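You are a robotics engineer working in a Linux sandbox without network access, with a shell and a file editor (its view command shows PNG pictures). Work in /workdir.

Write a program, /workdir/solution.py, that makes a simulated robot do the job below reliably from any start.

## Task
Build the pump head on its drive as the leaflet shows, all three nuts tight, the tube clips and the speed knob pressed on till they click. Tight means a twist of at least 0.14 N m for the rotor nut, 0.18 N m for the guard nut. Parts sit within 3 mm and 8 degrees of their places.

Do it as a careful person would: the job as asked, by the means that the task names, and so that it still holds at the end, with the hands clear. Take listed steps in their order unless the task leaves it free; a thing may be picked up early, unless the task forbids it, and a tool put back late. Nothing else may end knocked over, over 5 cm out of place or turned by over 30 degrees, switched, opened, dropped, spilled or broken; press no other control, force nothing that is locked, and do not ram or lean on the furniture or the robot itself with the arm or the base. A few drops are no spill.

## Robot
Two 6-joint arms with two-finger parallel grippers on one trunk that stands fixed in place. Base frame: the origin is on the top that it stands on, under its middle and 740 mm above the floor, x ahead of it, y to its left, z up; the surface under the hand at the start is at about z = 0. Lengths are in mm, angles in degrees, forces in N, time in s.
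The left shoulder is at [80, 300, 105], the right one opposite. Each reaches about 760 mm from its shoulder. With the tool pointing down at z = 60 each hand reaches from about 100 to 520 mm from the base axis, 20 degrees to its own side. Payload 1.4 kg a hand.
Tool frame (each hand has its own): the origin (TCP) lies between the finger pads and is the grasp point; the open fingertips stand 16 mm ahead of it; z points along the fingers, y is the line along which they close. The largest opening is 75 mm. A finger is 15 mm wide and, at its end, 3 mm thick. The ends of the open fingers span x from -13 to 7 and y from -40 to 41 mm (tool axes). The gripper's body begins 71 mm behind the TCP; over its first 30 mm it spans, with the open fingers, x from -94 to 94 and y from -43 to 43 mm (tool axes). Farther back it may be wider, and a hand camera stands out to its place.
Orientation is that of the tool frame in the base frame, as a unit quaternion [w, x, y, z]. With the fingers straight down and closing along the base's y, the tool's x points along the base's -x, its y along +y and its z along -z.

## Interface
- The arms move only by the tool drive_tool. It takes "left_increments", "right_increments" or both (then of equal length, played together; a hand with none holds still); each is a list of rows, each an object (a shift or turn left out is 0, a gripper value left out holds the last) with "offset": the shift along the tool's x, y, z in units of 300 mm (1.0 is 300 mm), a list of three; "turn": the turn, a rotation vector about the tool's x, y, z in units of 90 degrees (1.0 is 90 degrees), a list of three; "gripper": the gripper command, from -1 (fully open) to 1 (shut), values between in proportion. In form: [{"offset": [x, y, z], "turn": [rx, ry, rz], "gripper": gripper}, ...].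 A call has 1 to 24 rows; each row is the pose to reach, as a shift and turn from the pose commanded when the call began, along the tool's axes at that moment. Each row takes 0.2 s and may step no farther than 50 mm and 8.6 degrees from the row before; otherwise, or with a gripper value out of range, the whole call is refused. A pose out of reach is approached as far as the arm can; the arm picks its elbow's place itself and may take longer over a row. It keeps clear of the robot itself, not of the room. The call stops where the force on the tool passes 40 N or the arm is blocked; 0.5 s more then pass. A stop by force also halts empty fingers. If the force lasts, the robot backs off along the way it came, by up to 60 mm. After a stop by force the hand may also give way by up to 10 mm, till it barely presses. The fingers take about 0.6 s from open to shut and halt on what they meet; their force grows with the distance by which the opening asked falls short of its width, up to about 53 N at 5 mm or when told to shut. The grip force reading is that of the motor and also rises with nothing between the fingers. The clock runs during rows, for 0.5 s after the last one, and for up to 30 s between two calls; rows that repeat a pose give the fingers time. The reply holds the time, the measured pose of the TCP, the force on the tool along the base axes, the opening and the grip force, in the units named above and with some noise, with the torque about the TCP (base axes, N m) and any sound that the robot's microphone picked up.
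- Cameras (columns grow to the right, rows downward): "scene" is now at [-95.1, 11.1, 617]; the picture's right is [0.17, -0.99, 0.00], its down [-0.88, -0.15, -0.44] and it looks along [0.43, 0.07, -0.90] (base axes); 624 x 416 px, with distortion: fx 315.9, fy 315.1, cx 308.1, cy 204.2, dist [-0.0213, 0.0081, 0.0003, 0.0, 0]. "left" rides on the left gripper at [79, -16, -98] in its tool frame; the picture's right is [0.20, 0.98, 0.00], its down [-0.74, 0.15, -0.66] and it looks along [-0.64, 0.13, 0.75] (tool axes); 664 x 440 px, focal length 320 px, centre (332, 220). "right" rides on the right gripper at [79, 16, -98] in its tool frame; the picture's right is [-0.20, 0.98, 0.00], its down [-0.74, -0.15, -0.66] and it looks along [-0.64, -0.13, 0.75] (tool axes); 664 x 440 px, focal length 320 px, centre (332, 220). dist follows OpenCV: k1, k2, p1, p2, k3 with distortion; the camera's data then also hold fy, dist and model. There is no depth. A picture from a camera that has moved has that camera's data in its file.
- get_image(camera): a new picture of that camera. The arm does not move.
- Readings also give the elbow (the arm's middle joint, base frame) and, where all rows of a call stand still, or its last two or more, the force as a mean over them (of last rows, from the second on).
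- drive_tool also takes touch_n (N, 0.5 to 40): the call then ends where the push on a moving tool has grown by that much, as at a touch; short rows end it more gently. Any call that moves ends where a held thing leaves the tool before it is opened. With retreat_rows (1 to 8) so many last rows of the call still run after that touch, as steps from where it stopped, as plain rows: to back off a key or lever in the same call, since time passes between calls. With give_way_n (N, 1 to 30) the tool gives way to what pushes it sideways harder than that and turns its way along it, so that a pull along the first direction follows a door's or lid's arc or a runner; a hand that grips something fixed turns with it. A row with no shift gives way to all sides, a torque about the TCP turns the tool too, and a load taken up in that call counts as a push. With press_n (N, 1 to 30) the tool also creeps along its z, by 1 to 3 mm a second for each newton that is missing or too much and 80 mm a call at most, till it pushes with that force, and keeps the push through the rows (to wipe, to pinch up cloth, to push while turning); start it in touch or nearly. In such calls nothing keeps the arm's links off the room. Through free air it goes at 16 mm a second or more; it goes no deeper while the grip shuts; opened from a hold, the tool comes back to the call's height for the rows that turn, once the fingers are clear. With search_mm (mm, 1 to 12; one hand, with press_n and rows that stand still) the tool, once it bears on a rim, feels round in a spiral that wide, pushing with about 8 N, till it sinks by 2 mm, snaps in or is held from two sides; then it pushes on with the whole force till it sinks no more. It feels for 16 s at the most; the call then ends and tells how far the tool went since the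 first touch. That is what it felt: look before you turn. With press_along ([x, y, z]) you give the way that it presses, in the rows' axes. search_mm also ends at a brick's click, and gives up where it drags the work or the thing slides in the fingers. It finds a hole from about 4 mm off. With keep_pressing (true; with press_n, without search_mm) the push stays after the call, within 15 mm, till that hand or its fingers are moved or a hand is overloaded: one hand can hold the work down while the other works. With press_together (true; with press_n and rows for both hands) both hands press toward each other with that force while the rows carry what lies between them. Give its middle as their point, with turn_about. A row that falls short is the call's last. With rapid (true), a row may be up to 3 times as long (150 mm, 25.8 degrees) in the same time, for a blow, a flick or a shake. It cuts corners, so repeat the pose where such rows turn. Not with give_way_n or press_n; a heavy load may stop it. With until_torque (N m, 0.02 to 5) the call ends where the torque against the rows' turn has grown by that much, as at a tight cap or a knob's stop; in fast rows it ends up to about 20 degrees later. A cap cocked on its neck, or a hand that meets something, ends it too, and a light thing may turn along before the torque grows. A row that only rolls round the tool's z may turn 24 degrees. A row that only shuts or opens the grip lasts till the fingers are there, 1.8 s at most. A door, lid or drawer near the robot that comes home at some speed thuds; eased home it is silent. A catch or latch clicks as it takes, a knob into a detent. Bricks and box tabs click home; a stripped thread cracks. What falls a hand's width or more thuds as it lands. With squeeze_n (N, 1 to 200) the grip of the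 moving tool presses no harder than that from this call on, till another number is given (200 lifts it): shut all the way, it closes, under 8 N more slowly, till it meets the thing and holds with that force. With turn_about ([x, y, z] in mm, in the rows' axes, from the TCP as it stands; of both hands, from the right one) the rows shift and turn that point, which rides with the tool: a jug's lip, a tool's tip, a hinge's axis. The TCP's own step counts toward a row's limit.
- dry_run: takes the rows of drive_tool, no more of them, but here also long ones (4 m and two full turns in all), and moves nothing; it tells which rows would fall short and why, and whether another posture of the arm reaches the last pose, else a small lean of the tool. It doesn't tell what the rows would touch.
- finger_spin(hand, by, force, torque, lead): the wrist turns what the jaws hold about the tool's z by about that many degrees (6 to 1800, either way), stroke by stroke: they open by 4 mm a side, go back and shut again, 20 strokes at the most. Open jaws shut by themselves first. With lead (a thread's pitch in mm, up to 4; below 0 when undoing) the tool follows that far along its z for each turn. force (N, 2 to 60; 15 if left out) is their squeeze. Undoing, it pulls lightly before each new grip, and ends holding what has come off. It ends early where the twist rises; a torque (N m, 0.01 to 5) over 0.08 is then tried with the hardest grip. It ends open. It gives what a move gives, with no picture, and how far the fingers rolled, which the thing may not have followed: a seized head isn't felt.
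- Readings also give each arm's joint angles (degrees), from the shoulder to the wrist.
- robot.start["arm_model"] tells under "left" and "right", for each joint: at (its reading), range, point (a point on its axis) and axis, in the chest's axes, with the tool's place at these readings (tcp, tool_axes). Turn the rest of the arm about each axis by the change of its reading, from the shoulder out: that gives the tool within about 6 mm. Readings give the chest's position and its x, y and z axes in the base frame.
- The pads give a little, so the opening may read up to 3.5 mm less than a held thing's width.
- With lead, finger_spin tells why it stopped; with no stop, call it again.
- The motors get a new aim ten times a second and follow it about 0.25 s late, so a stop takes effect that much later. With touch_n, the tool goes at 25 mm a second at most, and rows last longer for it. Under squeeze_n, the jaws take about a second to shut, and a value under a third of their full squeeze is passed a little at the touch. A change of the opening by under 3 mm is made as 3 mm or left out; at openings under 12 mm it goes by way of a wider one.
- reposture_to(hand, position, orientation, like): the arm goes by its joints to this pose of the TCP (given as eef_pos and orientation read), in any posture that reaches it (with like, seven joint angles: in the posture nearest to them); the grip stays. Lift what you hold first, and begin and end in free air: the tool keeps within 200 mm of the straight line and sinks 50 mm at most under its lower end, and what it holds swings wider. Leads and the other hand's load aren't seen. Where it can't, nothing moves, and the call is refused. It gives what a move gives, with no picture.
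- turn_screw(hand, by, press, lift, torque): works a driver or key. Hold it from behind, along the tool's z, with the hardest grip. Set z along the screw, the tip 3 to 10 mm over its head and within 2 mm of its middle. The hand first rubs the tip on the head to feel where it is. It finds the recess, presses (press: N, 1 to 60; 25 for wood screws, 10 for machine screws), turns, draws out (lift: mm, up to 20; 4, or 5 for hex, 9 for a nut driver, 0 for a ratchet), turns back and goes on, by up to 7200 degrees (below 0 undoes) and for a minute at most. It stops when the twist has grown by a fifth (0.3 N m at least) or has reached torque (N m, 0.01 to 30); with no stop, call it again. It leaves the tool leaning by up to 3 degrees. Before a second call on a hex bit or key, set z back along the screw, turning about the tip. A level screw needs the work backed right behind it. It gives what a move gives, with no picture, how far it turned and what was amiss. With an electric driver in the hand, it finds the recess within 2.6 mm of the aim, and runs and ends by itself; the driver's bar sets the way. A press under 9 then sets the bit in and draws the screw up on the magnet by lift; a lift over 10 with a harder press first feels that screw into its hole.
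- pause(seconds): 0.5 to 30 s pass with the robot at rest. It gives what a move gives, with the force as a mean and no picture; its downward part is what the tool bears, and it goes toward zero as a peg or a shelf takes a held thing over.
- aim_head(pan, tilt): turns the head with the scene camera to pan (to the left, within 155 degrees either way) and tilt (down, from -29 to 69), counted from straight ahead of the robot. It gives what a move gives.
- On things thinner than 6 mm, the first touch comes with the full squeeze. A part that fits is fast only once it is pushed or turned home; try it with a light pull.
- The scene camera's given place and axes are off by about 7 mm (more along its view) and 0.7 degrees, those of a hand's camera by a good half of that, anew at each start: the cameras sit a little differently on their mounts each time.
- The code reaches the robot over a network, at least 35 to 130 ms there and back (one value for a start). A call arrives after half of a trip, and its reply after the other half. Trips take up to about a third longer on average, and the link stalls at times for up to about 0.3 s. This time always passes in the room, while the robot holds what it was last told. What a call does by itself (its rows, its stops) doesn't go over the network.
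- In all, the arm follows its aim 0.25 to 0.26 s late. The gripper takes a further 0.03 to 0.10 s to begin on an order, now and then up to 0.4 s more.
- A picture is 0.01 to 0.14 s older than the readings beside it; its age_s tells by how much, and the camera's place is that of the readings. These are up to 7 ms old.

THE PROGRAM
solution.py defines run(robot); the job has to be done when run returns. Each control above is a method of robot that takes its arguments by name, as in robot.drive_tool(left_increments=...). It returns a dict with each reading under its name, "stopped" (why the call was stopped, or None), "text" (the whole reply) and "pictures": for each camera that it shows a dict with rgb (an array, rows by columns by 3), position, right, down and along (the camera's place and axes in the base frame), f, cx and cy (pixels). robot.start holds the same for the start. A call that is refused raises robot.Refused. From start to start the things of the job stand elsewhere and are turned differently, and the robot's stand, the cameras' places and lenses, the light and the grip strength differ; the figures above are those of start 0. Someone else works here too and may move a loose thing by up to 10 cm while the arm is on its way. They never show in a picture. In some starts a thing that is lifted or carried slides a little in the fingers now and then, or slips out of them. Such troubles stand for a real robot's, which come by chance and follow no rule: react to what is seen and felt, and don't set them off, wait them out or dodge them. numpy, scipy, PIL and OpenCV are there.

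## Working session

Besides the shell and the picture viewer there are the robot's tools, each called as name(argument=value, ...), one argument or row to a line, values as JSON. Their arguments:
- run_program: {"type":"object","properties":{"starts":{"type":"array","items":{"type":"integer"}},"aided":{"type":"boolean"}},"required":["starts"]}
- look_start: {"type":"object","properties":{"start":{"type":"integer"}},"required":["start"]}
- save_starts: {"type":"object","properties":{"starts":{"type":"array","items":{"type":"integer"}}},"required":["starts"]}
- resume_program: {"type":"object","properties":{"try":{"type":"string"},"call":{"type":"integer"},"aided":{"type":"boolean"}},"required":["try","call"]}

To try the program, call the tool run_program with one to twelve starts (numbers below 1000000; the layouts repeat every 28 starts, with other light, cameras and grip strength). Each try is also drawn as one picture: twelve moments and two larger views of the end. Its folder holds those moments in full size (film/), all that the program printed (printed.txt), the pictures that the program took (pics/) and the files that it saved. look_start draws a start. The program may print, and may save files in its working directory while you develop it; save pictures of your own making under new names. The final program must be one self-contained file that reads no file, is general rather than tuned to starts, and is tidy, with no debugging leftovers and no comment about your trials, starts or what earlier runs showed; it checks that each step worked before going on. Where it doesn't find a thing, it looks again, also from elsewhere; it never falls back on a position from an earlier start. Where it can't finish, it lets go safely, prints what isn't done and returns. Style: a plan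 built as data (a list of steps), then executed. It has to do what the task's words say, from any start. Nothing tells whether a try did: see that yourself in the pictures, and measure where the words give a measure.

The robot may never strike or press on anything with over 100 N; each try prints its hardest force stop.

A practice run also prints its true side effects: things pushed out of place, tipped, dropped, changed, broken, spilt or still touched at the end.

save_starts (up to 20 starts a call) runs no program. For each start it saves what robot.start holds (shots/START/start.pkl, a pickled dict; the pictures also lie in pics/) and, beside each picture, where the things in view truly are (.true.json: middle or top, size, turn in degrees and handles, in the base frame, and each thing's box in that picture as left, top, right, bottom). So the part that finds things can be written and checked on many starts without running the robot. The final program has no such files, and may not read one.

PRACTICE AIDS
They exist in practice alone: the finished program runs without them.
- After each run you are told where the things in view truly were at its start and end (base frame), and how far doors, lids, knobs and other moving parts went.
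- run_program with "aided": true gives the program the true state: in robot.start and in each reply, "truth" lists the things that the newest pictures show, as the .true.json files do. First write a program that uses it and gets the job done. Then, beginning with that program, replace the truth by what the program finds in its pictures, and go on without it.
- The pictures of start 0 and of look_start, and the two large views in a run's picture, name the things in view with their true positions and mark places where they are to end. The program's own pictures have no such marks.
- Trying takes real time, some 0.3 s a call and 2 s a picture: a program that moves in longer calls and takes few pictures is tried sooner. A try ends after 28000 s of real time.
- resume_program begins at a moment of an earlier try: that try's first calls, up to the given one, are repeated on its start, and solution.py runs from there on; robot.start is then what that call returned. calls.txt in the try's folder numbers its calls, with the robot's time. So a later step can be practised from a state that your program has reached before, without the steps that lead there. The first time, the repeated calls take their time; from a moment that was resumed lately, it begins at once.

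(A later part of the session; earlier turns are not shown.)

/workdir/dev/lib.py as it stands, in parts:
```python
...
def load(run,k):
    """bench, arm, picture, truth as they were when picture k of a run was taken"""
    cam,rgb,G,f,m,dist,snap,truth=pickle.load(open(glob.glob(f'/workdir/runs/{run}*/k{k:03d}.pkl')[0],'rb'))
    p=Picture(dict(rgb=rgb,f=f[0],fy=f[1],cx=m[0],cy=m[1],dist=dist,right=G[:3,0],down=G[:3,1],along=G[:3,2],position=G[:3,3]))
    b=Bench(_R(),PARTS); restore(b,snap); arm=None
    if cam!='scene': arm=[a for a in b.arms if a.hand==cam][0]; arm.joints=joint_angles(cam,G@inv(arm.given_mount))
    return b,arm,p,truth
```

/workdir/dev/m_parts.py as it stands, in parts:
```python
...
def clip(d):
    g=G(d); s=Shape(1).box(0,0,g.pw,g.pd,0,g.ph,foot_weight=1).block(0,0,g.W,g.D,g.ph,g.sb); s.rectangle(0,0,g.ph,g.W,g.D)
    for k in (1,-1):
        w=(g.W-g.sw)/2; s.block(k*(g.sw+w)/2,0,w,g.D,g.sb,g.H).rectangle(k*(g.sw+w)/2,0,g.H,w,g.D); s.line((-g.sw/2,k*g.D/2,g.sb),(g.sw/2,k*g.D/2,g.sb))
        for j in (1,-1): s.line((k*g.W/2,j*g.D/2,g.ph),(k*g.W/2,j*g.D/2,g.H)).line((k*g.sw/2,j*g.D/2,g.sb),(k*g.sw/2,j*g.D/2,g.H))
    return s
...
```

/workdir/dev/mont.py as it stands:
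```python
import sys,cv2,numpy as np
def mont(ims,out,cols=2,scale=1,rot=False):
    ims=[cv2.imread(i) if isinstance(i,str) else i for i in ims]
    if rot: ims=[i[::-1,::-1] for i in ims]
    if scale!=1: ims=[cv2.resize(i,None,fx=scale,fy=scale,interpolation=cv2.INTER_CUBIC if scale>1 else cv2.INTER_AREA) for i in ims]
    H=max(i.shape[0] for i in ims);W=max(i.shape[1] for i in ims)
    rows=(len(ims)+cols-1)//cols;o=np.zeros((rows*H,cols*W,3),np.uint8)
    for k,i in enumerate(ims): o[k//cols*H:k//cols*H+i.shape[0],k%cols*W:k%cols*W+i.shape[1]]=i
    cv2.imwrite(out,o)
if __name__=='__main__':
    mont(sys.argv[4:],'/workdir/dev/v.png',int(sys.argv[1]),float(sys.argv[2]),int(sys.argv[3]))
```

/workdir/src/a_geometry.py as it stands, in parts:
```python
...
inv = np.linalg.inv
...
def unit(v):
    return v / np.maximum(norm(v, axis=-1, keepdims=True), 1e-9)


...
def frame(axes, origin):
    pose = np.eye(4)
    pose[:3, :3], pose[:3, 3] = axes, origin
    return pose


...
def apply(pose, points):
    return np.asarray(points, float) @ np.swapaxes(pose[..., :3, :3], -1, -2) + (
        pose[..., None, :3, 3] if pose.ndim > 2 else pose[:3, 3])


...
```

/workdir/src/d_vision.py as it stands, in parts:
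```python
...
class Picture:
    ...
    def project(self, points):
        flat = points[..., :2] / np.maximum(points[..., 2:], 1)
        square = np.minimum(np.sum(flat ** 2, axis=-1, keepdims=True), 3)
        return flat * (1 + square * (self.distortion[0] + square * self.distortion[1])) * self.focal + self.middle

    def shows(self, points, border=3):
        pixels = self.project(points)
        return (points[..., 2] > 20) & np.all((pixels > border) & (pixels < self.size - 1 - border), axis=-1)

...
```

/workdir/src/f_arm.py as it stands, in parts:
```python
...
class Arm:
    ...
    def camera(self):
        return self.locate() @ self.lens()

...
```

run_program(
  starts=[336,337,338,339,340,341,342,343,344,345,346,347],
  aided=false,
)

```text
start 336: the program ran to its end; ended at 1683 s after 1172 calls; force stops 0; side effects: none; picture: runs/021_start336/film.png
truly, at the start (base frame, mm): pump drive middle [370.0, 55.0, 57.0], turned 92.0 degrees; pump rotor middle [252.0, 237.0, 17.0], turned 157.0 degrees; rotor plate middle [132.0, 216.0, 4.0], turned -118.0 degrees; tube track middle [414.0, 383.0, 19.0], turned 104.0 degrees; rotor guard middle [244.0, 78.0, 14.0], turned -89.0 degrees; roller middle [187.0, 105.0, 9.0], turned -10.0 degrees; roller middle [522.0, -191.0, 9.0], turned 89.0 degrees; roller middle [426.0, -160.0, 23.0], turned -41.0 degrees; rotor nut middle [343.0, -215.0, 22.0], turned 165.0 degrees; guard nut middle [206.0, -164.0, 8.0], turned 5.0 degrees; guard nut middle [420.0, -295.0, 8.0], turned -171.0 degrees; blue tube clip middle [216.0, -213.0, 8.0], turned 39.0 degrees; red tube clip middle [224.0, -76.0, 8.0], turned -7.0 degrees; speed knob middle [200.0, 6.0, 10.0], turned 170.0 degrees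; collection tube middle [385.0, -365.0, 42.0], turned -90.0 degrees; collection tube middle [423.0, -365.0, 42.0], turned -90.0 degrees
truly, at the end (base frame, mm): pump drive middle [370.0, 55.0, 57.0], turned 92.0 degrees; rotor plate middle [361.0, 27.0, 86.0], turned -175.0 degrees; tube track middle [352.0, 27.0, 74.0], turned 91.0 degrees; rotor guard middle [360.0, 28.0, 96.0], turned -89.0 degrees; roller middle [344.0, 9.0, 72.0], turned 35.0 degrees; roller middle [343.0, 44.0, 72.0], turned -148.0 degrees; rotor nut middle [361.0, 27.0, 99.0], turned -74.0 degrees; guard nut middle [363.0, -37.0, 108.0], turned -111.0 degrees; guard nut middle [359.0, 91.0, 108.0], turned 174.0 degrees; blue tube clip middle [423.0, 3.0, 72.0], turned -89.0 degrees; red tube clip middle [422.0, 55.0, 72.0], turned -88.0 degrees; speed knob middle [408.0, 141.0, 65.0], turned -70.0 degrees; collection tube middle [309.0, -365.0, 42.0], turned -90.0 degrees; collection tube middle [347.0, -365.0, 42.0], turned -90.0 degrees; manifold lid middle [243.0, -590.0, 15.0], turned -90.0 degrees; collection tube middle [385.0, -365.0, 42.0], turned -90.0 degrees
rotor: done
roller 1: done
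roller 2: done
roller 3: done
roller 4: done
plate: done
rotor nut: done
track: done
blue clip: done
red clip: done
guard: done
guard nut 1: done
guard nut 2: done
knob: done
The pump head is built.

start 337: the program ran to its end; ended at 1515 s after 1064 calls; force stops 0; side effects: none; picture: runs/021_start337/film.png
truly, at the start (base frame, mm): pump drive middle [405.0, 67.0, 57.0], turned -90.0 degrees; pump rotor middle [347.0, 257.0, 17.0], turned -100.0 degrees; rotor plate middle [298.0, 383.0, 4.0], turned -97.0 degrees; tube track middle [486.0, 383.0, 19.0], turned 9.0 degrees; rotor guard middle [251.0, 102.0, 14.0], turned -85.0 degrees; roller middle [180.0, -122.0, 9.0], turned 126.0 degrees; roller middle [375.0, -306.0, 9.0], turned 164.0 degrees; roller middle [217.0, -13.0, 9.0], turned -92.0 degrees; roller middle [173.0, 23.0, 9.0], turned 55.0 degrees; rotor nut middle [159.0, -51.0, 8.0], turned -133.0 degrees; guard nut middle [258.0, -242.0, 8.0], turned -130.0 degrees; guard nut middle [265.0, -304.0, 8.0], turned 88.0 degrees; blue tube clip middle [456.0, -84.0, 8.0], turned 156.0 degrees; red tube clip middle [206.0, -296.0, 8.0], turned 54.0 degrees; speed knob middle [452.0, -211.0, 24.0], turned 91.0 degrees; collection tube middle [385.0, -365.0, 42.0], turned -90.0 degrees
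truly, at the end (base frame, mm): pump drive middle [405.0, 67.0, 57.0], turned -90.0 degrees; pump rotor middle [415.0, 95.0, 72.0], turned -93.0 degrees; rotor plate middle [415.0, 94.0, 86.0], turned 177.0 degrees; tube track middle [424.0, 94.0, 74.0], turned -90.0 degrees; rotor guard middle [415.0, 94.0, 96.0], turned -91.0 degrees; roller middle [399.0, 113.0, 72.0], turned 168.0 degrees; roller middle [396.0, 78.0, 72.0], turned 126.0 degrees; rotor nut middle [415.0, 95.0, 99.0], turned 6.0 degrees; guard nut middle [415.0, 159.0, 108.0], turned 168.0 degrees; guard nut middle [415.0, 31.0, 108.0], turned 115.0 degrees; blue tube clip middle [353.0, 121.0, 72.0], turned 89.0 degrees; red tube clip middle [353.0, 69.0, 72.0], turned -91.0 degrees; speed knob middle [364.0, -17.0, 65.0], turned -166.0 degrees; collection tube middle [309.0, -365.0, 42.0], turned -90.0 degrees; collection tube middle [347.0, -365.0, 42.0], turned -90.0 degrees; manifold lid middle [243.0, -590.0, 15.0], turned -90.0 degrees
rotor: done
roller 1: done
roller 2: done
roller 3: done
roller 4: done
plate: done
rotor nut: done
track: done
blue clip: done
red clip: the red clip has slipped out of the fingers
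red clip: done
guard: done
guard nut 1: done
guard nut 2: done
knob: done
The pump head is built.

start 338: the program ran to its end; ended at 1563 s after 1049 calls; force stops 0; side effects: none; picture: runs/021_start338/film.png
truly, at the start (base frame, mm): pump drive middle [347.0, 50.0, 57.0], turned -90.0 degrees; pump rotor middle [413.0, 227.0, 17.0], turned 19.0 degrees; rotor plate middle [240.0, 225.0, 4.0], turned 23.0 degrees; tube track middle [329.0, 441.0, 19.0], turned -113.0 degrees; rotor guard middle [202.0, 80.0, 14.0], turned -97.0 degrees; roller middle [463.0, 26.0, 9.0], turned 15.0 degrees; roller middle [499.0, -166.0, 9.0], turned -75.0 degrees; roller middle [272.0, -237.0, 9.0], turned 167.0 degrees; roller middle [545.0, -210.0, 9.0], turned 18.0 degrees; rotor nut middle [414.0, -269.0, 8.0], turned 113.0 degrees; guard nut middle [274.0, -286.0, 8.0], turned 106.0 degrees; guard nut middle [220.0, -213.0, 8.0], turned -120.0 degrees; blue tube clip middle [163.0, -35.0, 8.0], turned 105.0 degrees; red tube clip middle [341.0, -306.0, 8.0], turned 33.0 degrees; speed knob middle [199.0, -83.0, 10.0], turned 131.0 degrees; collection tube middle [385.0, -365.0, 42.0], turned -90.0 degrees
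truly, at the end (base frame, mm): pump drive middle [347.0, 50.0, 57.0], turned -90.0 degrees; pump rotor middle [357.0, 78.0, 72.0], turned 87.0 degrees; rotor plate middle [357.0, 77.0, 86.0], turned 87.0 degrees; tube track middle [366.0, 77.0, 74.0], turned -90.0 degrees; rotor guard middle [357.0, 78.0, 96.0], turned -90.0 degrees; roller middle [374.0, 59.0, 72.0], turned 56.0 degrees; roller middle [341.0, 96.0, 72.0], turned -76.0 degrees; roller middle [339.0, 61.0, 72.0], turned 89.0 degrees; rotor nut middle [357.0, 78.0, 99.0], turned -112.0 degrees; guard nut middle [357.0, 14.0, 108.0], turned 28.0 degrees; guard nut middle [357.0, 142.0, 108.0], turned 156.0 degrees; blue tube clip middle [295.0, 104.0, 72.0], turned 90.0 degrees; red tube clip middle [295.0, 52.0, 72.0], turned 88.0 degrees; speed knob middle [307.0, -34.0, 65.0], turned 1.0 degrees; collection tube middle [309.0, -365.0, 42.0], turned -90.0 degrees; collection tube middle [347.0, -365.0, 42.0], turned -90.0 degrees
rotor: done
roller 1: done
roller 2: done
roller 3: done
roller 4: done
plate: done
rotor nut: done
track: done
blue clip: done
red clip: the red clip has slipped out of the fingers
red clip: done
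guard: done
guard nut 1: done
guard nut 2: done
knob: done
The pump head is built.

start 339: the program ran to its end; ended at 1665 s after 1149 calls; force stops 0; side effects: none; picture: runs/021_start339/film.png
truly, at the start (base frame, mm): pump drive middle [360.0, 110.0, 57.0], turned -89.0 degrees; pump rotor middle [426.0, 285.0, 17.0], turned 19.0 degrees; rotor plate middle [383.0, 515.0, 4.0], turned -82.0 degrees; tube track middle [231.0, 332.0, 19.0], turned -76.0 degrees; rotor guard middle [229.0, 145.0, 14.0], turned -88.0 degrees; roller middle [159.0, 86.0, 9.0], turned -120.0 degrees; roller middle [427.0, -284.0, 9.0], turned -154.0 degrees; roller middle [227.0, -184.0, 9.0], turned -118.0 degrees; roller middle [253.0, -59.0, 9.0], turned -86.0 degrees; rotor nut middle [470.0, -193.0, 22.0], turned -125.0 degrees; guard nut middle [545.0, -194.0, 8.0], turned 79.0 degrees; guard nut middle [375.0, -49.0, 8.0], turned 140.0 degrees; blue tube clip middle [161.0, -144.0, 8.0], turned 150.0 degrees; red tube clip middle [478.0, -255.0, 8.0], turned -70.0 degrees; speed knob middle [493.0, -45.0, 13.0], turned -4.0 degrees; collection tube middle [385.0, -365.0, 42.0], turned -90.0 degrees
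truly, at the end (base frame, mm): pump drive middle [360.0, 110.0, 57.0], turned -89.0 degrees; pump rotor middle [370.0, 138.0, 72.0], turned 87.0 degrees; rotor plate middle [370.0, 138.0, 86.0], turned -93.0 degrees; tube track middle [378.0, 138.0, 74.0], turned -90.0 degrees; rotor guard middle [370.0, 138.0, 96.0], turned -89.0 degrees; roller middle [352.0, 121.0, 72.0], turned -81.0 degrees; roller middle [353.0, 156.0, 72.0], turned -166.0 degrees; rotor nut middle [370.0, 138.0, 99.0], turned -127.0 degrees; guard nut middle [369.0, 202.0, 108.0], turned 27.0 degrees; guard nut middle [371.0, 74.0, 108.0], turned 35.0 degrees; blue tube clip middle [307.0, 163.0, 72.0], turned 89.0 degrees; red tube clip middle [308.0, 111.0, 72.0], turned 91.0 degrees; speed knob middle [321.0, 25.0, 65.0], turned -45.0 degrees; collection tube middle [309.0, -365.0, 42.0], turned -90.0 degrees; collection tube middle [347.0, -365.0, 42.0], turned -90.0 degrees; manifold lid middle [243.0, -590.0, 15.0], turned -90.0 degrees
rotor: done
roller 1: done
roller 2: done
roller 3: done
roller 4: done
plate: done
rotor nut: done
track: the track has slipped out of the fingers
track: done
blue clip: done
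red clip: done
guard: done
guard nut 1: done
guard nut 2: done
knob: done
The pump head is built.

start 340: the program ran to its end; ended at 1462 s after 950 calls; force stops 0; side effects: none; picture: runs/021_start340/film.png
truly, at the start (base frame, mm): pump drive middle [379.0, 76.0, 57.0], turned -87.0 degrees; pump rotor middle [344.0, 299.0, 17.0], turned 100.0 degrees; rotor plate middle [245.0, 269.0, 4.0], turned 103.0 degrees; tube track middle [398.0, 439.0, 19.0], turned 115.0 degrees; rotor guard middle [237.0, 87.0, 14.0], turned -92.0 degrees; roller middle [170.0, 7.0, 9.0], turned 165.0 degrees; roller middle [444.0, -76.0, 9.0], turned 132.0 degrees; roller middle [279.0, -72.0, 9.0], turned 12.0 degrees; roller middle [330.0, -139.0, 23.0], turned -42.0 degrees; rotor nut middle [504.0, -221.0, 8.0], turned 48.0 degrees; guard nut middle [217.0, -54.0, 8.0], turned 108.0 degrees; guard nut middle [351.0, -74.0, 8.0], turned 59.0 degrees; blue tube clip middle [169.0, -240.0, 8.0], turned -147.0 degrees; red tube clip middle [482.0, -289.0, 8.0], turned -63.0 degrees; speed knob middle [292.0, -309.0, 10.0], turned -108.0 degrees; collection tube middle [385.0, -365.0, 42.0], turned -90.0 degrees
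truly, at the end (base frame, mm): pump drive middle [379.0, 76.0, 57.0], turned -87.0 degrees; pump rotor middle [387.0, 104.0, 72.0], turned -178.0 degrees; rotor plate middle [387.0, 104.0, 86.0], turned -179.0 degrees; tube track middle [396.0, 104.0, 74.0], turned -88.0 degrees; rotor guard middle [388.0, 104.0, 96.0], turned -87.0 degrees; roller middle [370.0, 85.0, 72.0], turned 77.0 degrees; roller middle [369.0, 120.0, 72.0], turned -3.0 degrees; rotor nut middle [387.0, 104.0, 99.0], turned 101.0 degrees; guard nut middle [390.0, 40.0, 108.0], turned -29.0 degrees; guard nut middle [384.0, 168.0, 108.0], turned 44.0 degrees; blue tube clip middle [324.0, 127.0, 72.0], turned 93.0 degrees; red tube clip middle [327.0, 75.0, 72.0], turned 91.0 degrees; speed knob middle [343.0, -10.0, 65.0], turned 164.0 degrees; collection tube middle [309.0, -365.0, 42.0], turned -90.0 degrees; collection tube middle [347.0, -365.0, 42.0], turned -90.0 degrees; manifold lid middle [243.0, -590.0, 15.0], turned -90.0 degrees
rotor: done
roller 1: done
roller 2: done
roller 3: done
roller 4: done
plate: done
rotor nut: done
track: done
blue clip: done
red clip: done
guard: done
guard nut 1: done
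guard nut 2: done
knob: done
The pump head is built.

start 341: the program ran to its end; ended at 1747 s after 1242 calls; force stops 0; side effects: none; picture: runs/021_start341/film.png
truly, at the start (base frame, mm): pump drive middle [365.0, -27.0, 57.0], turned -90.0 degrees; pump rotor middle [247.0, 140.0, 17.0], turned 162.0 degrees; rotor plate middle [291.0, 278.0, 4.0], turned 116.0 degrees; tube track middle [480.0, 313.0, 19.0], turned 118.0 degrees; rotor guard middle [228.0, -53.0, 14.0], turned -88.0 degrees; roller middle [262.0, 78.0, 9.0], turned 164.0 degrees; roller middle [459.0, -174.0, 9.0], turned 55.0 degrees; roller middle [446.0, -394.0, 9.0], turned -60.0 degrees; roller middle [472.0, 55.0, 9.0], turned 94.0 degrees; rotor nut middle [489.0, -267.0, 11.0], turned 63.0 degrees; guard nut middle [398.0, -367.0, 13.0], turned -180.0 degrees; guard nut middle [265.0, -312.0, 8.0], turned 175.0 degrees; blue tube clip middle [136.0, -98.0, 8.0], turned 112.0 degrees; red tube clip middle [361.0, -172.0, 8.0], turned -104.0 degrees; speed knob middle [263.0, -217.0, 10.0], turned 72.0 degrees; peg board middle [385.0, -275.0, 11.0], turned -90.0 degrees
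truly, at the end (base frame, mm): pump drive middle [365.0, -28.0, 57.0], turned -90.0 degrees; pump rotor middle [375.0, 0.0, 72.0], turned -176.0 degrees; rotor plate middle [375.0, 0.0, 86.0], turned 96.0 degrees; tube track middle [384.0, -1.0, 74.0], turned -90.0 degrees; rotor guard middle [375.0, 0.0, 96.0], turned -90.0 degrees; roller middle [359.0, -19.0, 72.0], turned -134.0 degrees; roller middle [356.0, 16.0, 72.0], turned 15.0 degrees; rotor nut middle [375.0, 0.0, 99.0], turned 172.0 degrees; guard nut middle [375.0, 64.0, 108.0], turned 139.0 degrees; guard nut middle [375.0, -64.0, 108.0], turned -171.0 degrees; blue tube clip middle [313.0, 26.0, 72.0], turned 90.0 degrees; red tube clip middle [313.0, -26.0, 72.0], turned 90.0 degrees; speed knob middle [325.0, -112.0, 65.0], turned 103.0 degrees; collection tube middle [309.0, -465.0, 42.0], turned -90.0 degrees; collection tube middle [347.0, -465.0, 42.0], turned -90.0 degrees; collection tube middle [385.0, -465.0, 42.0], turned -90.0 degrees
rotor: the rotor has moved
rotor: done
roller 1: done
roller 2: done
roller 3: done
roller 4: done
plate: done
rotor nut: done
track: done
blue clip: done
red clip: done
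guard: done
guard nut 1: the drive has moved
guard nut 1: done
guard nut 2: done
knob: done
The pump head is built.

start 342: the program ran to its end; ended at 1752 s after 1187 calls; force stops 0; side effects: none; picture: runs/021_start342/film.png
truly, at the start (base frame, mm): pump drive middle [365.0, 73.0, 57.0], turned -90.0 degrees; pump rotor middle [377.0, 252.0, 17.0], turned 75.0 degrees; rotor plate middle [159.0, 140.0, 4.0], turned -1.0 degrees; tube track middle [309.0, 376.0, 19.0], turned 82.0 degrees; rotor guard middle [236.0, 83.0, 14.0], turned -90.0 degrees; roller middle [423.0, -142.0, 23.0], turned -53.0 degrees; roller middle [465.0, 103.0, 9.0], turned 124.0 degrees; roller middle [198.0, -183.0, 9.0], turned 58.0 degrees; roller middle [552.0, -178.0, 9.0], turned 32.0 degrees; rotor nut middle [209.0, -79.0, 8.0], turned -98.0 degrees; guard nut middle [331.0, -269.0, 8.0], turned -17.0 degrees; guard nut middle [414.0, -196.0, 22.0], turned 163.0 degrees; blue tube clip middle [451.0, -298.0, 8.0], turned 95.0 degrees; red tube clip middle [179.0, -28.0, 8.0], turned -154.0 degrees; speed knob middle [356.0, -133.0, 24.0], turned -172.0 degrees; collection tube middle [385.0, -365.0, 42.0], turned -90.0 degrees
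truly, at the end (base frame, mm): pump drive middle [365.0, 72.0, 57.0], turned -90.0 degrees; pump rotor middle [375.0, 100.0, 72.0], turned -179.0 degrees; rotor plate middle [375.0, 99.0, 86.0], turned 91.0 degrees; tube track middle [384.0, 99.0, 74.0], turned -90.0 degrees; rotor guard middle [375.0, 99.0, 96.0], turned -90.0 degrees; roller middle [357.0, 117.0, 72.0], turned -56.0 degrees; roller middle [358.0, 82.0, 72.0], turned 23.0 degrees; rotor nut middle [375.0, 100.0, 99.0], turned -99.0 degrees; guard nut middle [375.0, 164.0, 108.0], turned -26.0 degrees; guard nut middle [375.0, 36.0, 108.0], turned -179.0 degrees; blue tube clip middle [313.0, 126.0, 72.0], turned 89.0 degrees; red tube clip middle [313.0, 74.0, 72.0], turned 89.0 degrees; speed knob middle [325.0, -12.0, 65.0], turned 113.0 degrees; collection tube middle [309.0, -365.0, 42.0], turned -90.0 degrees; collection tube middle [347.0, -365.0, 42.0], turned -90.0 degrees; manifold lid middle [243.0, -590.0, 15.0], turned -90.0 degrees
rotor: done
roller 1: done
roller 2: done
roller 3: done
roller 4: done
plate: done
rotor nut: done
track: done
blue clip: the blue clip has slipped out of the fingers
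blue clip: done
red clip: done
guard: done
guard nut 1: done
guard nut 2: done
knob: done
The pump head is built.

start 343: the program ran to its end; ended at 1572 s after 1086 calls; force stops 0; side effects: none; picture: runs/021_start343/film.png
truly, at the start (base frame, mm): pump drive middle [358.0, -18.0, 57.0], turned -56.0 degrees; pump rotor middle [79.0, -89.0, 17.0], turned -71.0 degrees; rotor plate middle [115.0, 58.0, 4.0], turned -14.0 degrees; tube track middle [198.0, 208.0, 19.0], turned -117.0 degrees; rotor guard middle [265.0, -133.0, 14.0], turned -46.0 degrees; roller middle [319.0, -257.0, 9.0], turned 154.0 degrees; roller middle [640.0, -138.0, 9.0], turned 50.0 degrees; roller middle [353.0, -303.0, 9.0], turned -19.0 degrees; roller middle [421.0, -206.0, 9.0], turned 155.0 degrees; rotor nut middle [484.0, -138.0, 8.0], turned -128.0 degrees; guard nut middle [376.0, -240.0, 8.0], turned -21.0 degrees; guard nut middle [508.0, -358.0, 8.0], turned 147.0 degrees; blue tube clip middle [683.0, -214.0, 8.0], turned -34.0 degrees; red tube clip middle [431.0, -265.0, 8.0], turned -126.0 degrees; speed knob middle [454.0, -327.0, 10.0], turned 121.0 degrees; peg board middle [537.0, -205.0, 11.0], turned -45.0 degrees
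truly, at the end (base frame, mm): pump drive middle [359.0, -18.0, 57.0], turned -56.0 degrees; pump rotor middle [352.0, 11.0, 72.0], turned 34.0 degrees; rotor plate middle [352.0, 10.0, 86.0], turned 34.0 degrees; tube track middle [359.0, 15.0, 74.0], turned -56.0 degrees; rotor guard middle [351.0, 10.0, 96.0], turned -56.0 degrees; roller middle [357.0, 35.0, 72.0], turned 114.0 degrees; roller middle [377.0, 6.0, 72.0], turned 25.0 degrees; roller middle [348.0, -14.0, 72.0], turned 43.0 degrees; roller middle [328.0, 15.0, 72.0], turned 175.0 degrees; rotor nut middle [352.0, 11.0, 99.0], turned -18.0 degrees; guard nut middle [387.0, -42.0, 108.0], turned 11.0 degrees; guard nut middle [316.0, 64.0, 108.0], turned 55.0 degrees; blue tube clip middle [286.0, -2.0, 72.0], turned 123.0 degrees; red tube clip middle [315.0, -45.0, 72.0], turned 123.0 degrees; speed knob middle [372.0, -110.0, 65.0], turned -48.0 degrees; guard rest middle [265.0, -133.0, 5.0], turned -46.0 degrees
rotor: done
roller 1: done
roller 2: done
roller 3: done
roller 4: done
plate: done
rotor nut: done
track: done
blue clip: done
red clip: done
guard: done
guard nut 1: done
guard nut 2: done
knob: done
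The pump head is built.

start 344: the program ran to its end; ended at 1621 s after 1096 calls; force stops 0; side effects: none; picture: runs/021_start344/film.png
truly, at the start (base frame, mm): pump drive middle [365.0, 115.0, 57.0], turned -88.0 degrees; pump rotor middle [180.0, 243.0, 17.0], turned 27.0 degrees; rotor plate middle [247.0, 358.0, 4.0], turned 50.0 degrees; tube track middle [404.0, 330.0, 19.0], turned -168.0 degrees; rotor guard middle [215.0, 113.0, 14.0], turned -83.0 degrees; roller middle [243.0, -96.0, 9.0], turned 83.0 degrees; roller middle [353.0, -289.0, 9.0], turned -180.0 degrees; roller middle [534.0, -157.0, 9.0], turned 72.0 degrees; roller middle [492.0, -229.0, 9.0], turned -40.0 degrees; rotor nut middle [183.0, -20.0, 8.0], turned 159.0 degrees; guard nut middle [366.0, -70.0, 8.0], turned -173.0 degrees; guard nut middle [189.0, -145.0, 8.0], turned -51.0 degrees; blue tube clip middle [270.0, -41.0, 8.0], turned -1.0 degrees; red tube clip middle [191.0, -78.0, 8.0], turned -77.0 degrees; speed knob middle [474.0, 39.0, 10.0], turned 177.0 degrees; collection tube middle [385.0, -365.0, 42.0], turned -90.0 degrees
truly, at the end (base frame, mm): pump drive middle [365.0, 115.0, 57.0], turned -88.0 degrees; pump rotor middle [374.0, 142.0, 72.0], turned -1.0 degrees; rotor plate middle [374.0, 142.0, 86.0], turned 89.0 degrees; tube track middle [383.0, 142.0, 74.0], turned -89.0 degrees; rotor guard middle [375.0, 142.0, 96.0], turned -89.0 degrees; roller middle [357.0, 125.0, 72.0], turned -159.0 degrees; roller middle [357.0, 160.0, 72.0], turned -166.0 degrees; rotor nut middle [374.0, 142.0, 99.0], turned -140.0 degrees; guard nut middle [376.0, 78.0, 108.0], turned 155.0 degrees; guard nut middle [373.0, 206.0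, 108.0], turned -14.0 degrees; blue tube clip middle [312.0, 166.0, 72.0], turned 91.0 degrees; red tube clip middle [313.0, 115.0, 72.0], turned 90.0 degrees; speed knob middle [328.0, 29.0, 65.0], turned 58.0 degrees; collection tube middle [309.0, -365.0, 42.0], turned -90.0 degrees; collection tube middle [347.0, -365.0, 42.0], turned -90.0 degrees; manifold lid middle [243.0, -590.0, 15.0], turned -90.0 degrees
rotor: done
roller 1: done
roller 2: done
roller 3: done
roller 4: done
plate: done
rotor nut: done
track: done
blue clip: done
red clip: done
guard: done
guard nut 1: done
guard nut 2: done
knob: done
The pump head is built.

start 345: the program ran to its end; ended at 1622 s after 1126 calls; force stops 0; side effects: none; picture: runs/021_start345/film.png
truly, at the start (base frame, mm): pump drive middle [365.0, 73.0, 57.0], turned -90.0 degrees; pump rotor middle [151.0, 154.0, 17.0], turned 96.0 degrees; rotor plate middle [365.0, 480.0, 4.0], turned 105.0 degrees; tube track middle [487.0, 438.0, 19.0], turned -112.0 degrees; rotor guard middle [198.0, 6.0, 14.0], turned -93.0 degrees; roller middle [276.0, -102.0, 9.0], turned 95.0 degrees; roller middle [378.0, -272.0, 9.0], turned 99.0 degrees; roller middle [439.0, -191.0, 23.0], turned 31.0 degrees; roller middle [191.0, -132.0, 9.0], turned 123.0 degrees; rotor nut middle [473.0, -3.0, 8.0], turned -21.0 degrees; guard nut middle [239.0, -163.0, 8.0], turned 159.0 degrees; guard nut middle [257.0, -255.0, 8.0], turned -74.0 degrees; blue tube clip middle [407.0, -72.0, 8.0], turned 118.0 degrees; red tube clip middle [323.0, -287.0, 8.0], turned 85.0 degrees; speed knob middle [502.0, -164.0, 10.0], turned -164.0 degrees; collection tube middle [385.0, -365.0, 42.0], turned -90.0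 degrees
truly, at the end (base frame, mm): pump drive middle [365.0, 73.0, 57.0], turned -90.0 degrees; pump rotor middle [375.0, 100.0, 72.0], turned 89.0 degrees; rotor plate middle [375.0, 100.0, 86.0], turned -1.0 degrees; tube track middle [383.0, 100.0, 74.0], turned -90.0 degrees; rotor guard middle [375.0, 100.0, 96.0], turned -90.0 degrees; roller middle [358.0, 118.0, 72.0], turned 63.0 degrees; roller middle [357.0, 82.0, 72.0], turned 32.0 degrees; rotor nut middle [375.0, 100.0, 99.0], turned -80.0 degrees; guard nut middle [375.0, 36.0, 108.0], turned 150.0 degrees; guard nut middle [375.0, 164.0, 108.0], turned -26.0 degrees; blue tube clip middle [313.0, 126.0, 72.0], turned 90.0 degrees; red tube clip middle [313.0, 74.0, 72.0], turned 89.0 degrees; speed knob middle [325.0, -12.0, 65.0], turned -133.0 degrees; collection tube middle [309.0, -365.0, 42.0], turned -90.0 degrees; manifold lid middle [243.0, -590.0, 15.0], turned -90.0 degrees; collection tube middle [347.0, -365.0, 42.0], turned -90.0 degrees
rotor: done
roller 1: done
roller 2: done
roller 3: done
roller 4: done
plate: done
rotor nut: done
track: done
blue clip: done
red clip: done
guard: done
guard nut 1: done
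guard nut 2: done
knob: done
The pump head is built.

start 346: the program ran to its end; ended at 1662 s after 1105 calls; force stops 0; side effects: none; picture: runs/021_start346/film.png
truly, at the start (base frame, mm): pump drive middle [383.0, 51.0, 57.0], turned -90.0 degrees; pump rotor middle [281.0, 242.0, 17.0], turned 79.0 degrees; rotor plate middle [331.0, 319.0, 4.0], turned -79.0 degrees; tube track middle [603.0, 363.0, 19.0], turned 74.0 degrees; rotor guard middle [217.0, 61.0, 14.0], turned -82.0 degrees; roller middle [350.0, -191.0, 23.0], turned 92.0 degrees; roller middle [485.0, -270.0, 9.0], turned 138.0 degrees; roller middle [175.0, -116.0, 9.0], turned 163.0 degrees; roller middle [349.0, -88.0, 10.0], turned 0.0 degrees; rotor nut middle [164.0, 98.0, 8.0], turned 44.0 degrees; guard nut middle [264.0, -80.0, 8.0], turned 68.0 degrees; guard nut middle [325.0, -304.0, 8.0], turned -92.0 degrees; blue tube clip middle [245.0, -142.0, 8.0], turned 100.0 degrees; red tube clip middle [198.0, -202.0, 8.0], turned -136.0 degrees; speed knob middle [408.0, -117.0, 24.0], turned 111.0 degrees; collection tube middle [385.0, -365.0, 42.0], turned -90.0 degrees
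truly, at the end (base frame, mm): pump drive middle [383.0, 51.0, 57.0], turned -90.0 degrees; pump rotor middle [393.0, 78.0, 72.0], turned 89.0 degrees; rotor plate middle [393.0, 78.0, 86.0], turned -91.0 degrees; tube track middle [402.0, 78.0, 74.0], turned -90.0 degrees; rotor guard middle [393.0, 78.0, 96.0], turned -90.0 degrees; roller middle [375.0, 96.0, 72.0], turned 70.0 degrees; roller middle [375.0, 60.0, 72.0], turned 164.0 degrees; rotor nut middle [393.0, 78.0, 99.0], turned -171.0 degrees; guard nut middle [393.0, 14.0, 108.0], turned 81.0 degrees; guard nut middle [393.0, 142.0, 108.0], turned -117.0 degrees; blue tube clip middle [331.0, 104.0, 72.0], turned 90.0 degrees; red tube clip middle [331.0, 52.0, 72.0], turned 89.0 degrees; speed knob middle [343.0, -34.0, 65.0], turned 34.0 degrees; collection tube middle [309.0, -365.0, 42.0], turned -90.0 degrees; collection tube middle [347.0, -365.0, 42.0], turned -90.0 degrees; manifold lid middle [243.0, -590.0, 15.0], turned -90.0 degrees
rotor: done
roller 1: done
roller 2: done
roller 3: done
roller 4: the fingers have not closed on the roller 4
roller 4: done
plate: done
rotor nut: done
track: done
blue clip: done
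red clip: done
guard: done
guard nut 1: done
guard nut 2: done
knob: done
The pump head is built.

start 347: the program ran to its end; ended at 1602 s after 1078 calls; force stops 0; side effects: none; picture: runs/021_start347/film.png
truly, at the start (base frame, mm): pump drive middle [408.0, 74.0, 57.0], turned -86.0 degrees; pump rotor middle [212.0, 221.0, 17.0], turned -18.0 degrees; rotor plate middle [392.0, 264.0, 4.0], turned 168.0 degrees; tube track middle [370.0, 410.0, 19.0], turned 104.0 degrees; rotor guard middle [263.0, 79.0, 14.0], turned -90.0 degrees; roller middle [448.0, -185.0, 23.0], turned -43.0 degrees; roller middle [242.0, -285.0, 9.0], turned -101.0 degrees; roller middle [553.0, -177.0, 9.0], turned -13.0 degrees; roller middle [353.0, -234.0, 23.0], turned -97.0 degrees; rotor nut middle [288.0, -63.0, 8.0], turned -109.0 degrees; guard nut middle [466.0, -232.0, 13.0], turned 110.0 degrees; guard nut middle [337.0, -169.0, 22.0], turned -10.0 degrees; blue tube clip middle [174.0, -110.0, 8.0], turned 147.0 degrees; red tube clip middle [437.0, -78.0, 8.0], turned -80.0 degrees; speed knob middle [319.0, -288.0, 10.0], turned 96.0 degrees; collection tube middle [385.0, -365.0, 42.0], turned -90.0 degrees
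truly, at the end (base frame, mm): pump drive middle [408.0, 75.0, 57.0], turned -86.0 degrees; pump rotor middle [416.0, 103.0, 72.0], turned 96.0 degrees; rotor plate middle [415.0, 102.0, 86.0], turned -174.0 degrees; tube track middle [424.0, 103.0, 74.0], turned -86.0 degrees; rotor guard middle [415.0, 102.0, 96.0], turned -86.0 degrees; roller middle [435.0, 87.0, 72.0], turned 23.0 degrees; roller middle [400.0, 83.0, 72.0], turned 26.0 degrees; roller middle [396.0, 118.0, 72.0], turned -76.0 degrees; rotor nut middle [416.0, 103.0, 99.0], turned 147.0 degrees; guard nut middle [421.0, 39.0, 108.0], turned 85.0 degrees; guard nut middle [411.0, 167.0, 108.0], turned -55.0 degrees; blue tube clip middle [352.0, 124.0, 72.0], turned 93.0 degrees; red tube clip middle [356.0, 72.0, 72.0], turned 94.0 degrees; speed knob middle [375.0, -13.0, 65.0], turned 56.0 degrees; collection tube middle [309.0, -365.0, 42.0], turned -90.0 degrees; collection tube middle [347.0, -365.0, 42.0], turned -90.0 degrees
rotor: done
roller 1: done
roller 2: done
roller 3: done
roller 4: done
plate: done
rotor nut: done
track: done
blue clip: done
red clip: done
guard: done
guard nut 1: done
guard nut 2: done
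knob: done
The pump head is built.
```

View /workdir/runs/021_start341/film.png

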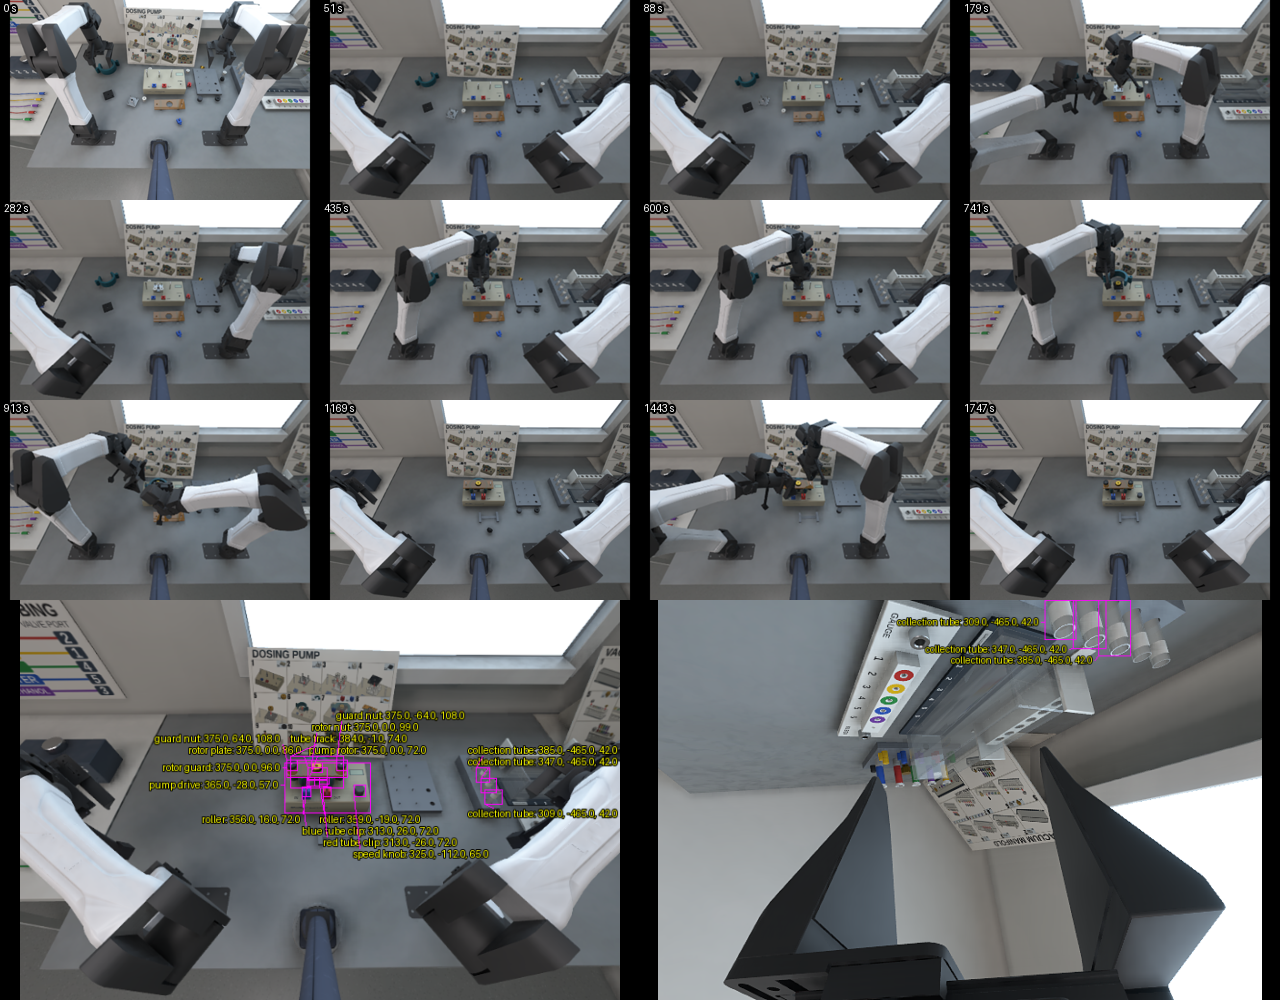

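```bash
cd /workdir; ls runs/021_start341 runs/021_start341/film; ls runs/021_start341/pics | wc -l; tail -3 runs/021_start341/calls.txt | cut -c1-300; cat dev/t_tilt.py; du -sh runs/021_start341
```

```text
runs/021_start341:
calls.txt
film
film.png
pics
printed.txt
solution.py

runs/021_start341/film:
00_0s.png
01_51s.png
02_88s.png
03_179s.png
04_282s.png
05_435s.png
06_600s.png
07_741s.png
08_913s.png
09_1169s.png
10_1443s.png
11_1747s.png
506
1240 1744.2 s drive_tool
1241 1744.3 s dry_run
1242 1747.0 s drive_tool
import pickle,glob,sys
for d in sorted(glob.glob(f'/workdir/runs/{sys.argv[1]}*')):
    L=pickle.load(open(d+'/log.pkl','rb')); last={}; first={}
    for n,k,r in L:
        for t in r.get('truth') or []:
            last[t['name']]=t; first.setdefault(t['name'],t)
    print(d[-12:],[(n,first[n].get('tilt'),t.get('tilt')) for n,t in last.items() if (t.get('tilt') or 0)>3 and n not in('collection tube',)])
99M	runs/021_start341
```

```bash
cd /workdir/dev; ls *.png *.jpg 2>/dev/null | head -40; cat > t_leaf.py <<'E'
from lib import *
# rectify the leaflet from the hand pictures that show it largest
cands=[]
for run in ('020_start308','020_start309','020_start313','020_start320'):
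    for f in sorted(glob.glob(f'/workdir/runs/{run}/k*.pkl')):
        k=int(f[-7:-4]); cam,rgb,G,fo,m,dist,snap,truth=pickle.load(open(f,'rb'))
        if cam=='scene' or k<12: continue
        b,arm,p,T=load(run,k)
        if not b.leaflet.known: continue
        E=arm.camera().pose; u,v=np.meshgrid(np.linspace(210,-210,9),np.linspace(1,0,6))
        P=apply(inv(E)@b.leaflet.pose,np.stack([138*v,u,12+261*v],-1)); n=apply(frame((inv(E)@b.leaflet.pose)[:3,:3],(0,0,0)),unit(np.array([-261,0,138.])))
        s=(p.shows(P)*np.abs(unit(P)@n)/P[...,2]**2).sum(); cands.append((s,run,k))
cands.sort(reverse=True); print(cands[:6]); ims=[]
for s,run,k in cands[:1]+cands[5:6]:
    b,arm,p,T=load(run,k); E=arm.camera().pose; u,v=np.meshgrid(np.linspace(210,-210,1260),np.linspace(1,0,885))
    uv=p.project(apply(inv(E)@b.leaflet.pose,np.stack([138*v,u,12+261*v],-1))).astype('f4')
    ims.append(cv2.remap(p.rgb,uv,None,cv2.INTER_CUBIC).clip(0,255).astype('u1')[:,:,::-1])
cv2.imwrite('v.png',np.vstack(ims))
E
time python t_leaf.py
```

```text
sheet0.png
sheet12.png
sheet18.png
sheet24.png
sheet6.png
v.png
v1.png
[(np.float64(0.000554746021996136), '020_start309', 97), (np.float64(0.0005377778088287231), '020_start313', 53), (np.float64(0.0005254397579468009), '020_start309', 191), (np.float64(0.0005148538983711466), '020_start308', 138), (np.float64(0.0005125333208560685), '020_start309', 95), (np.float64(0.0005122774403212619), '020_start309', 119)]
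real	0m52.544s
user	0m42.719s
sys	0m8.712s
```

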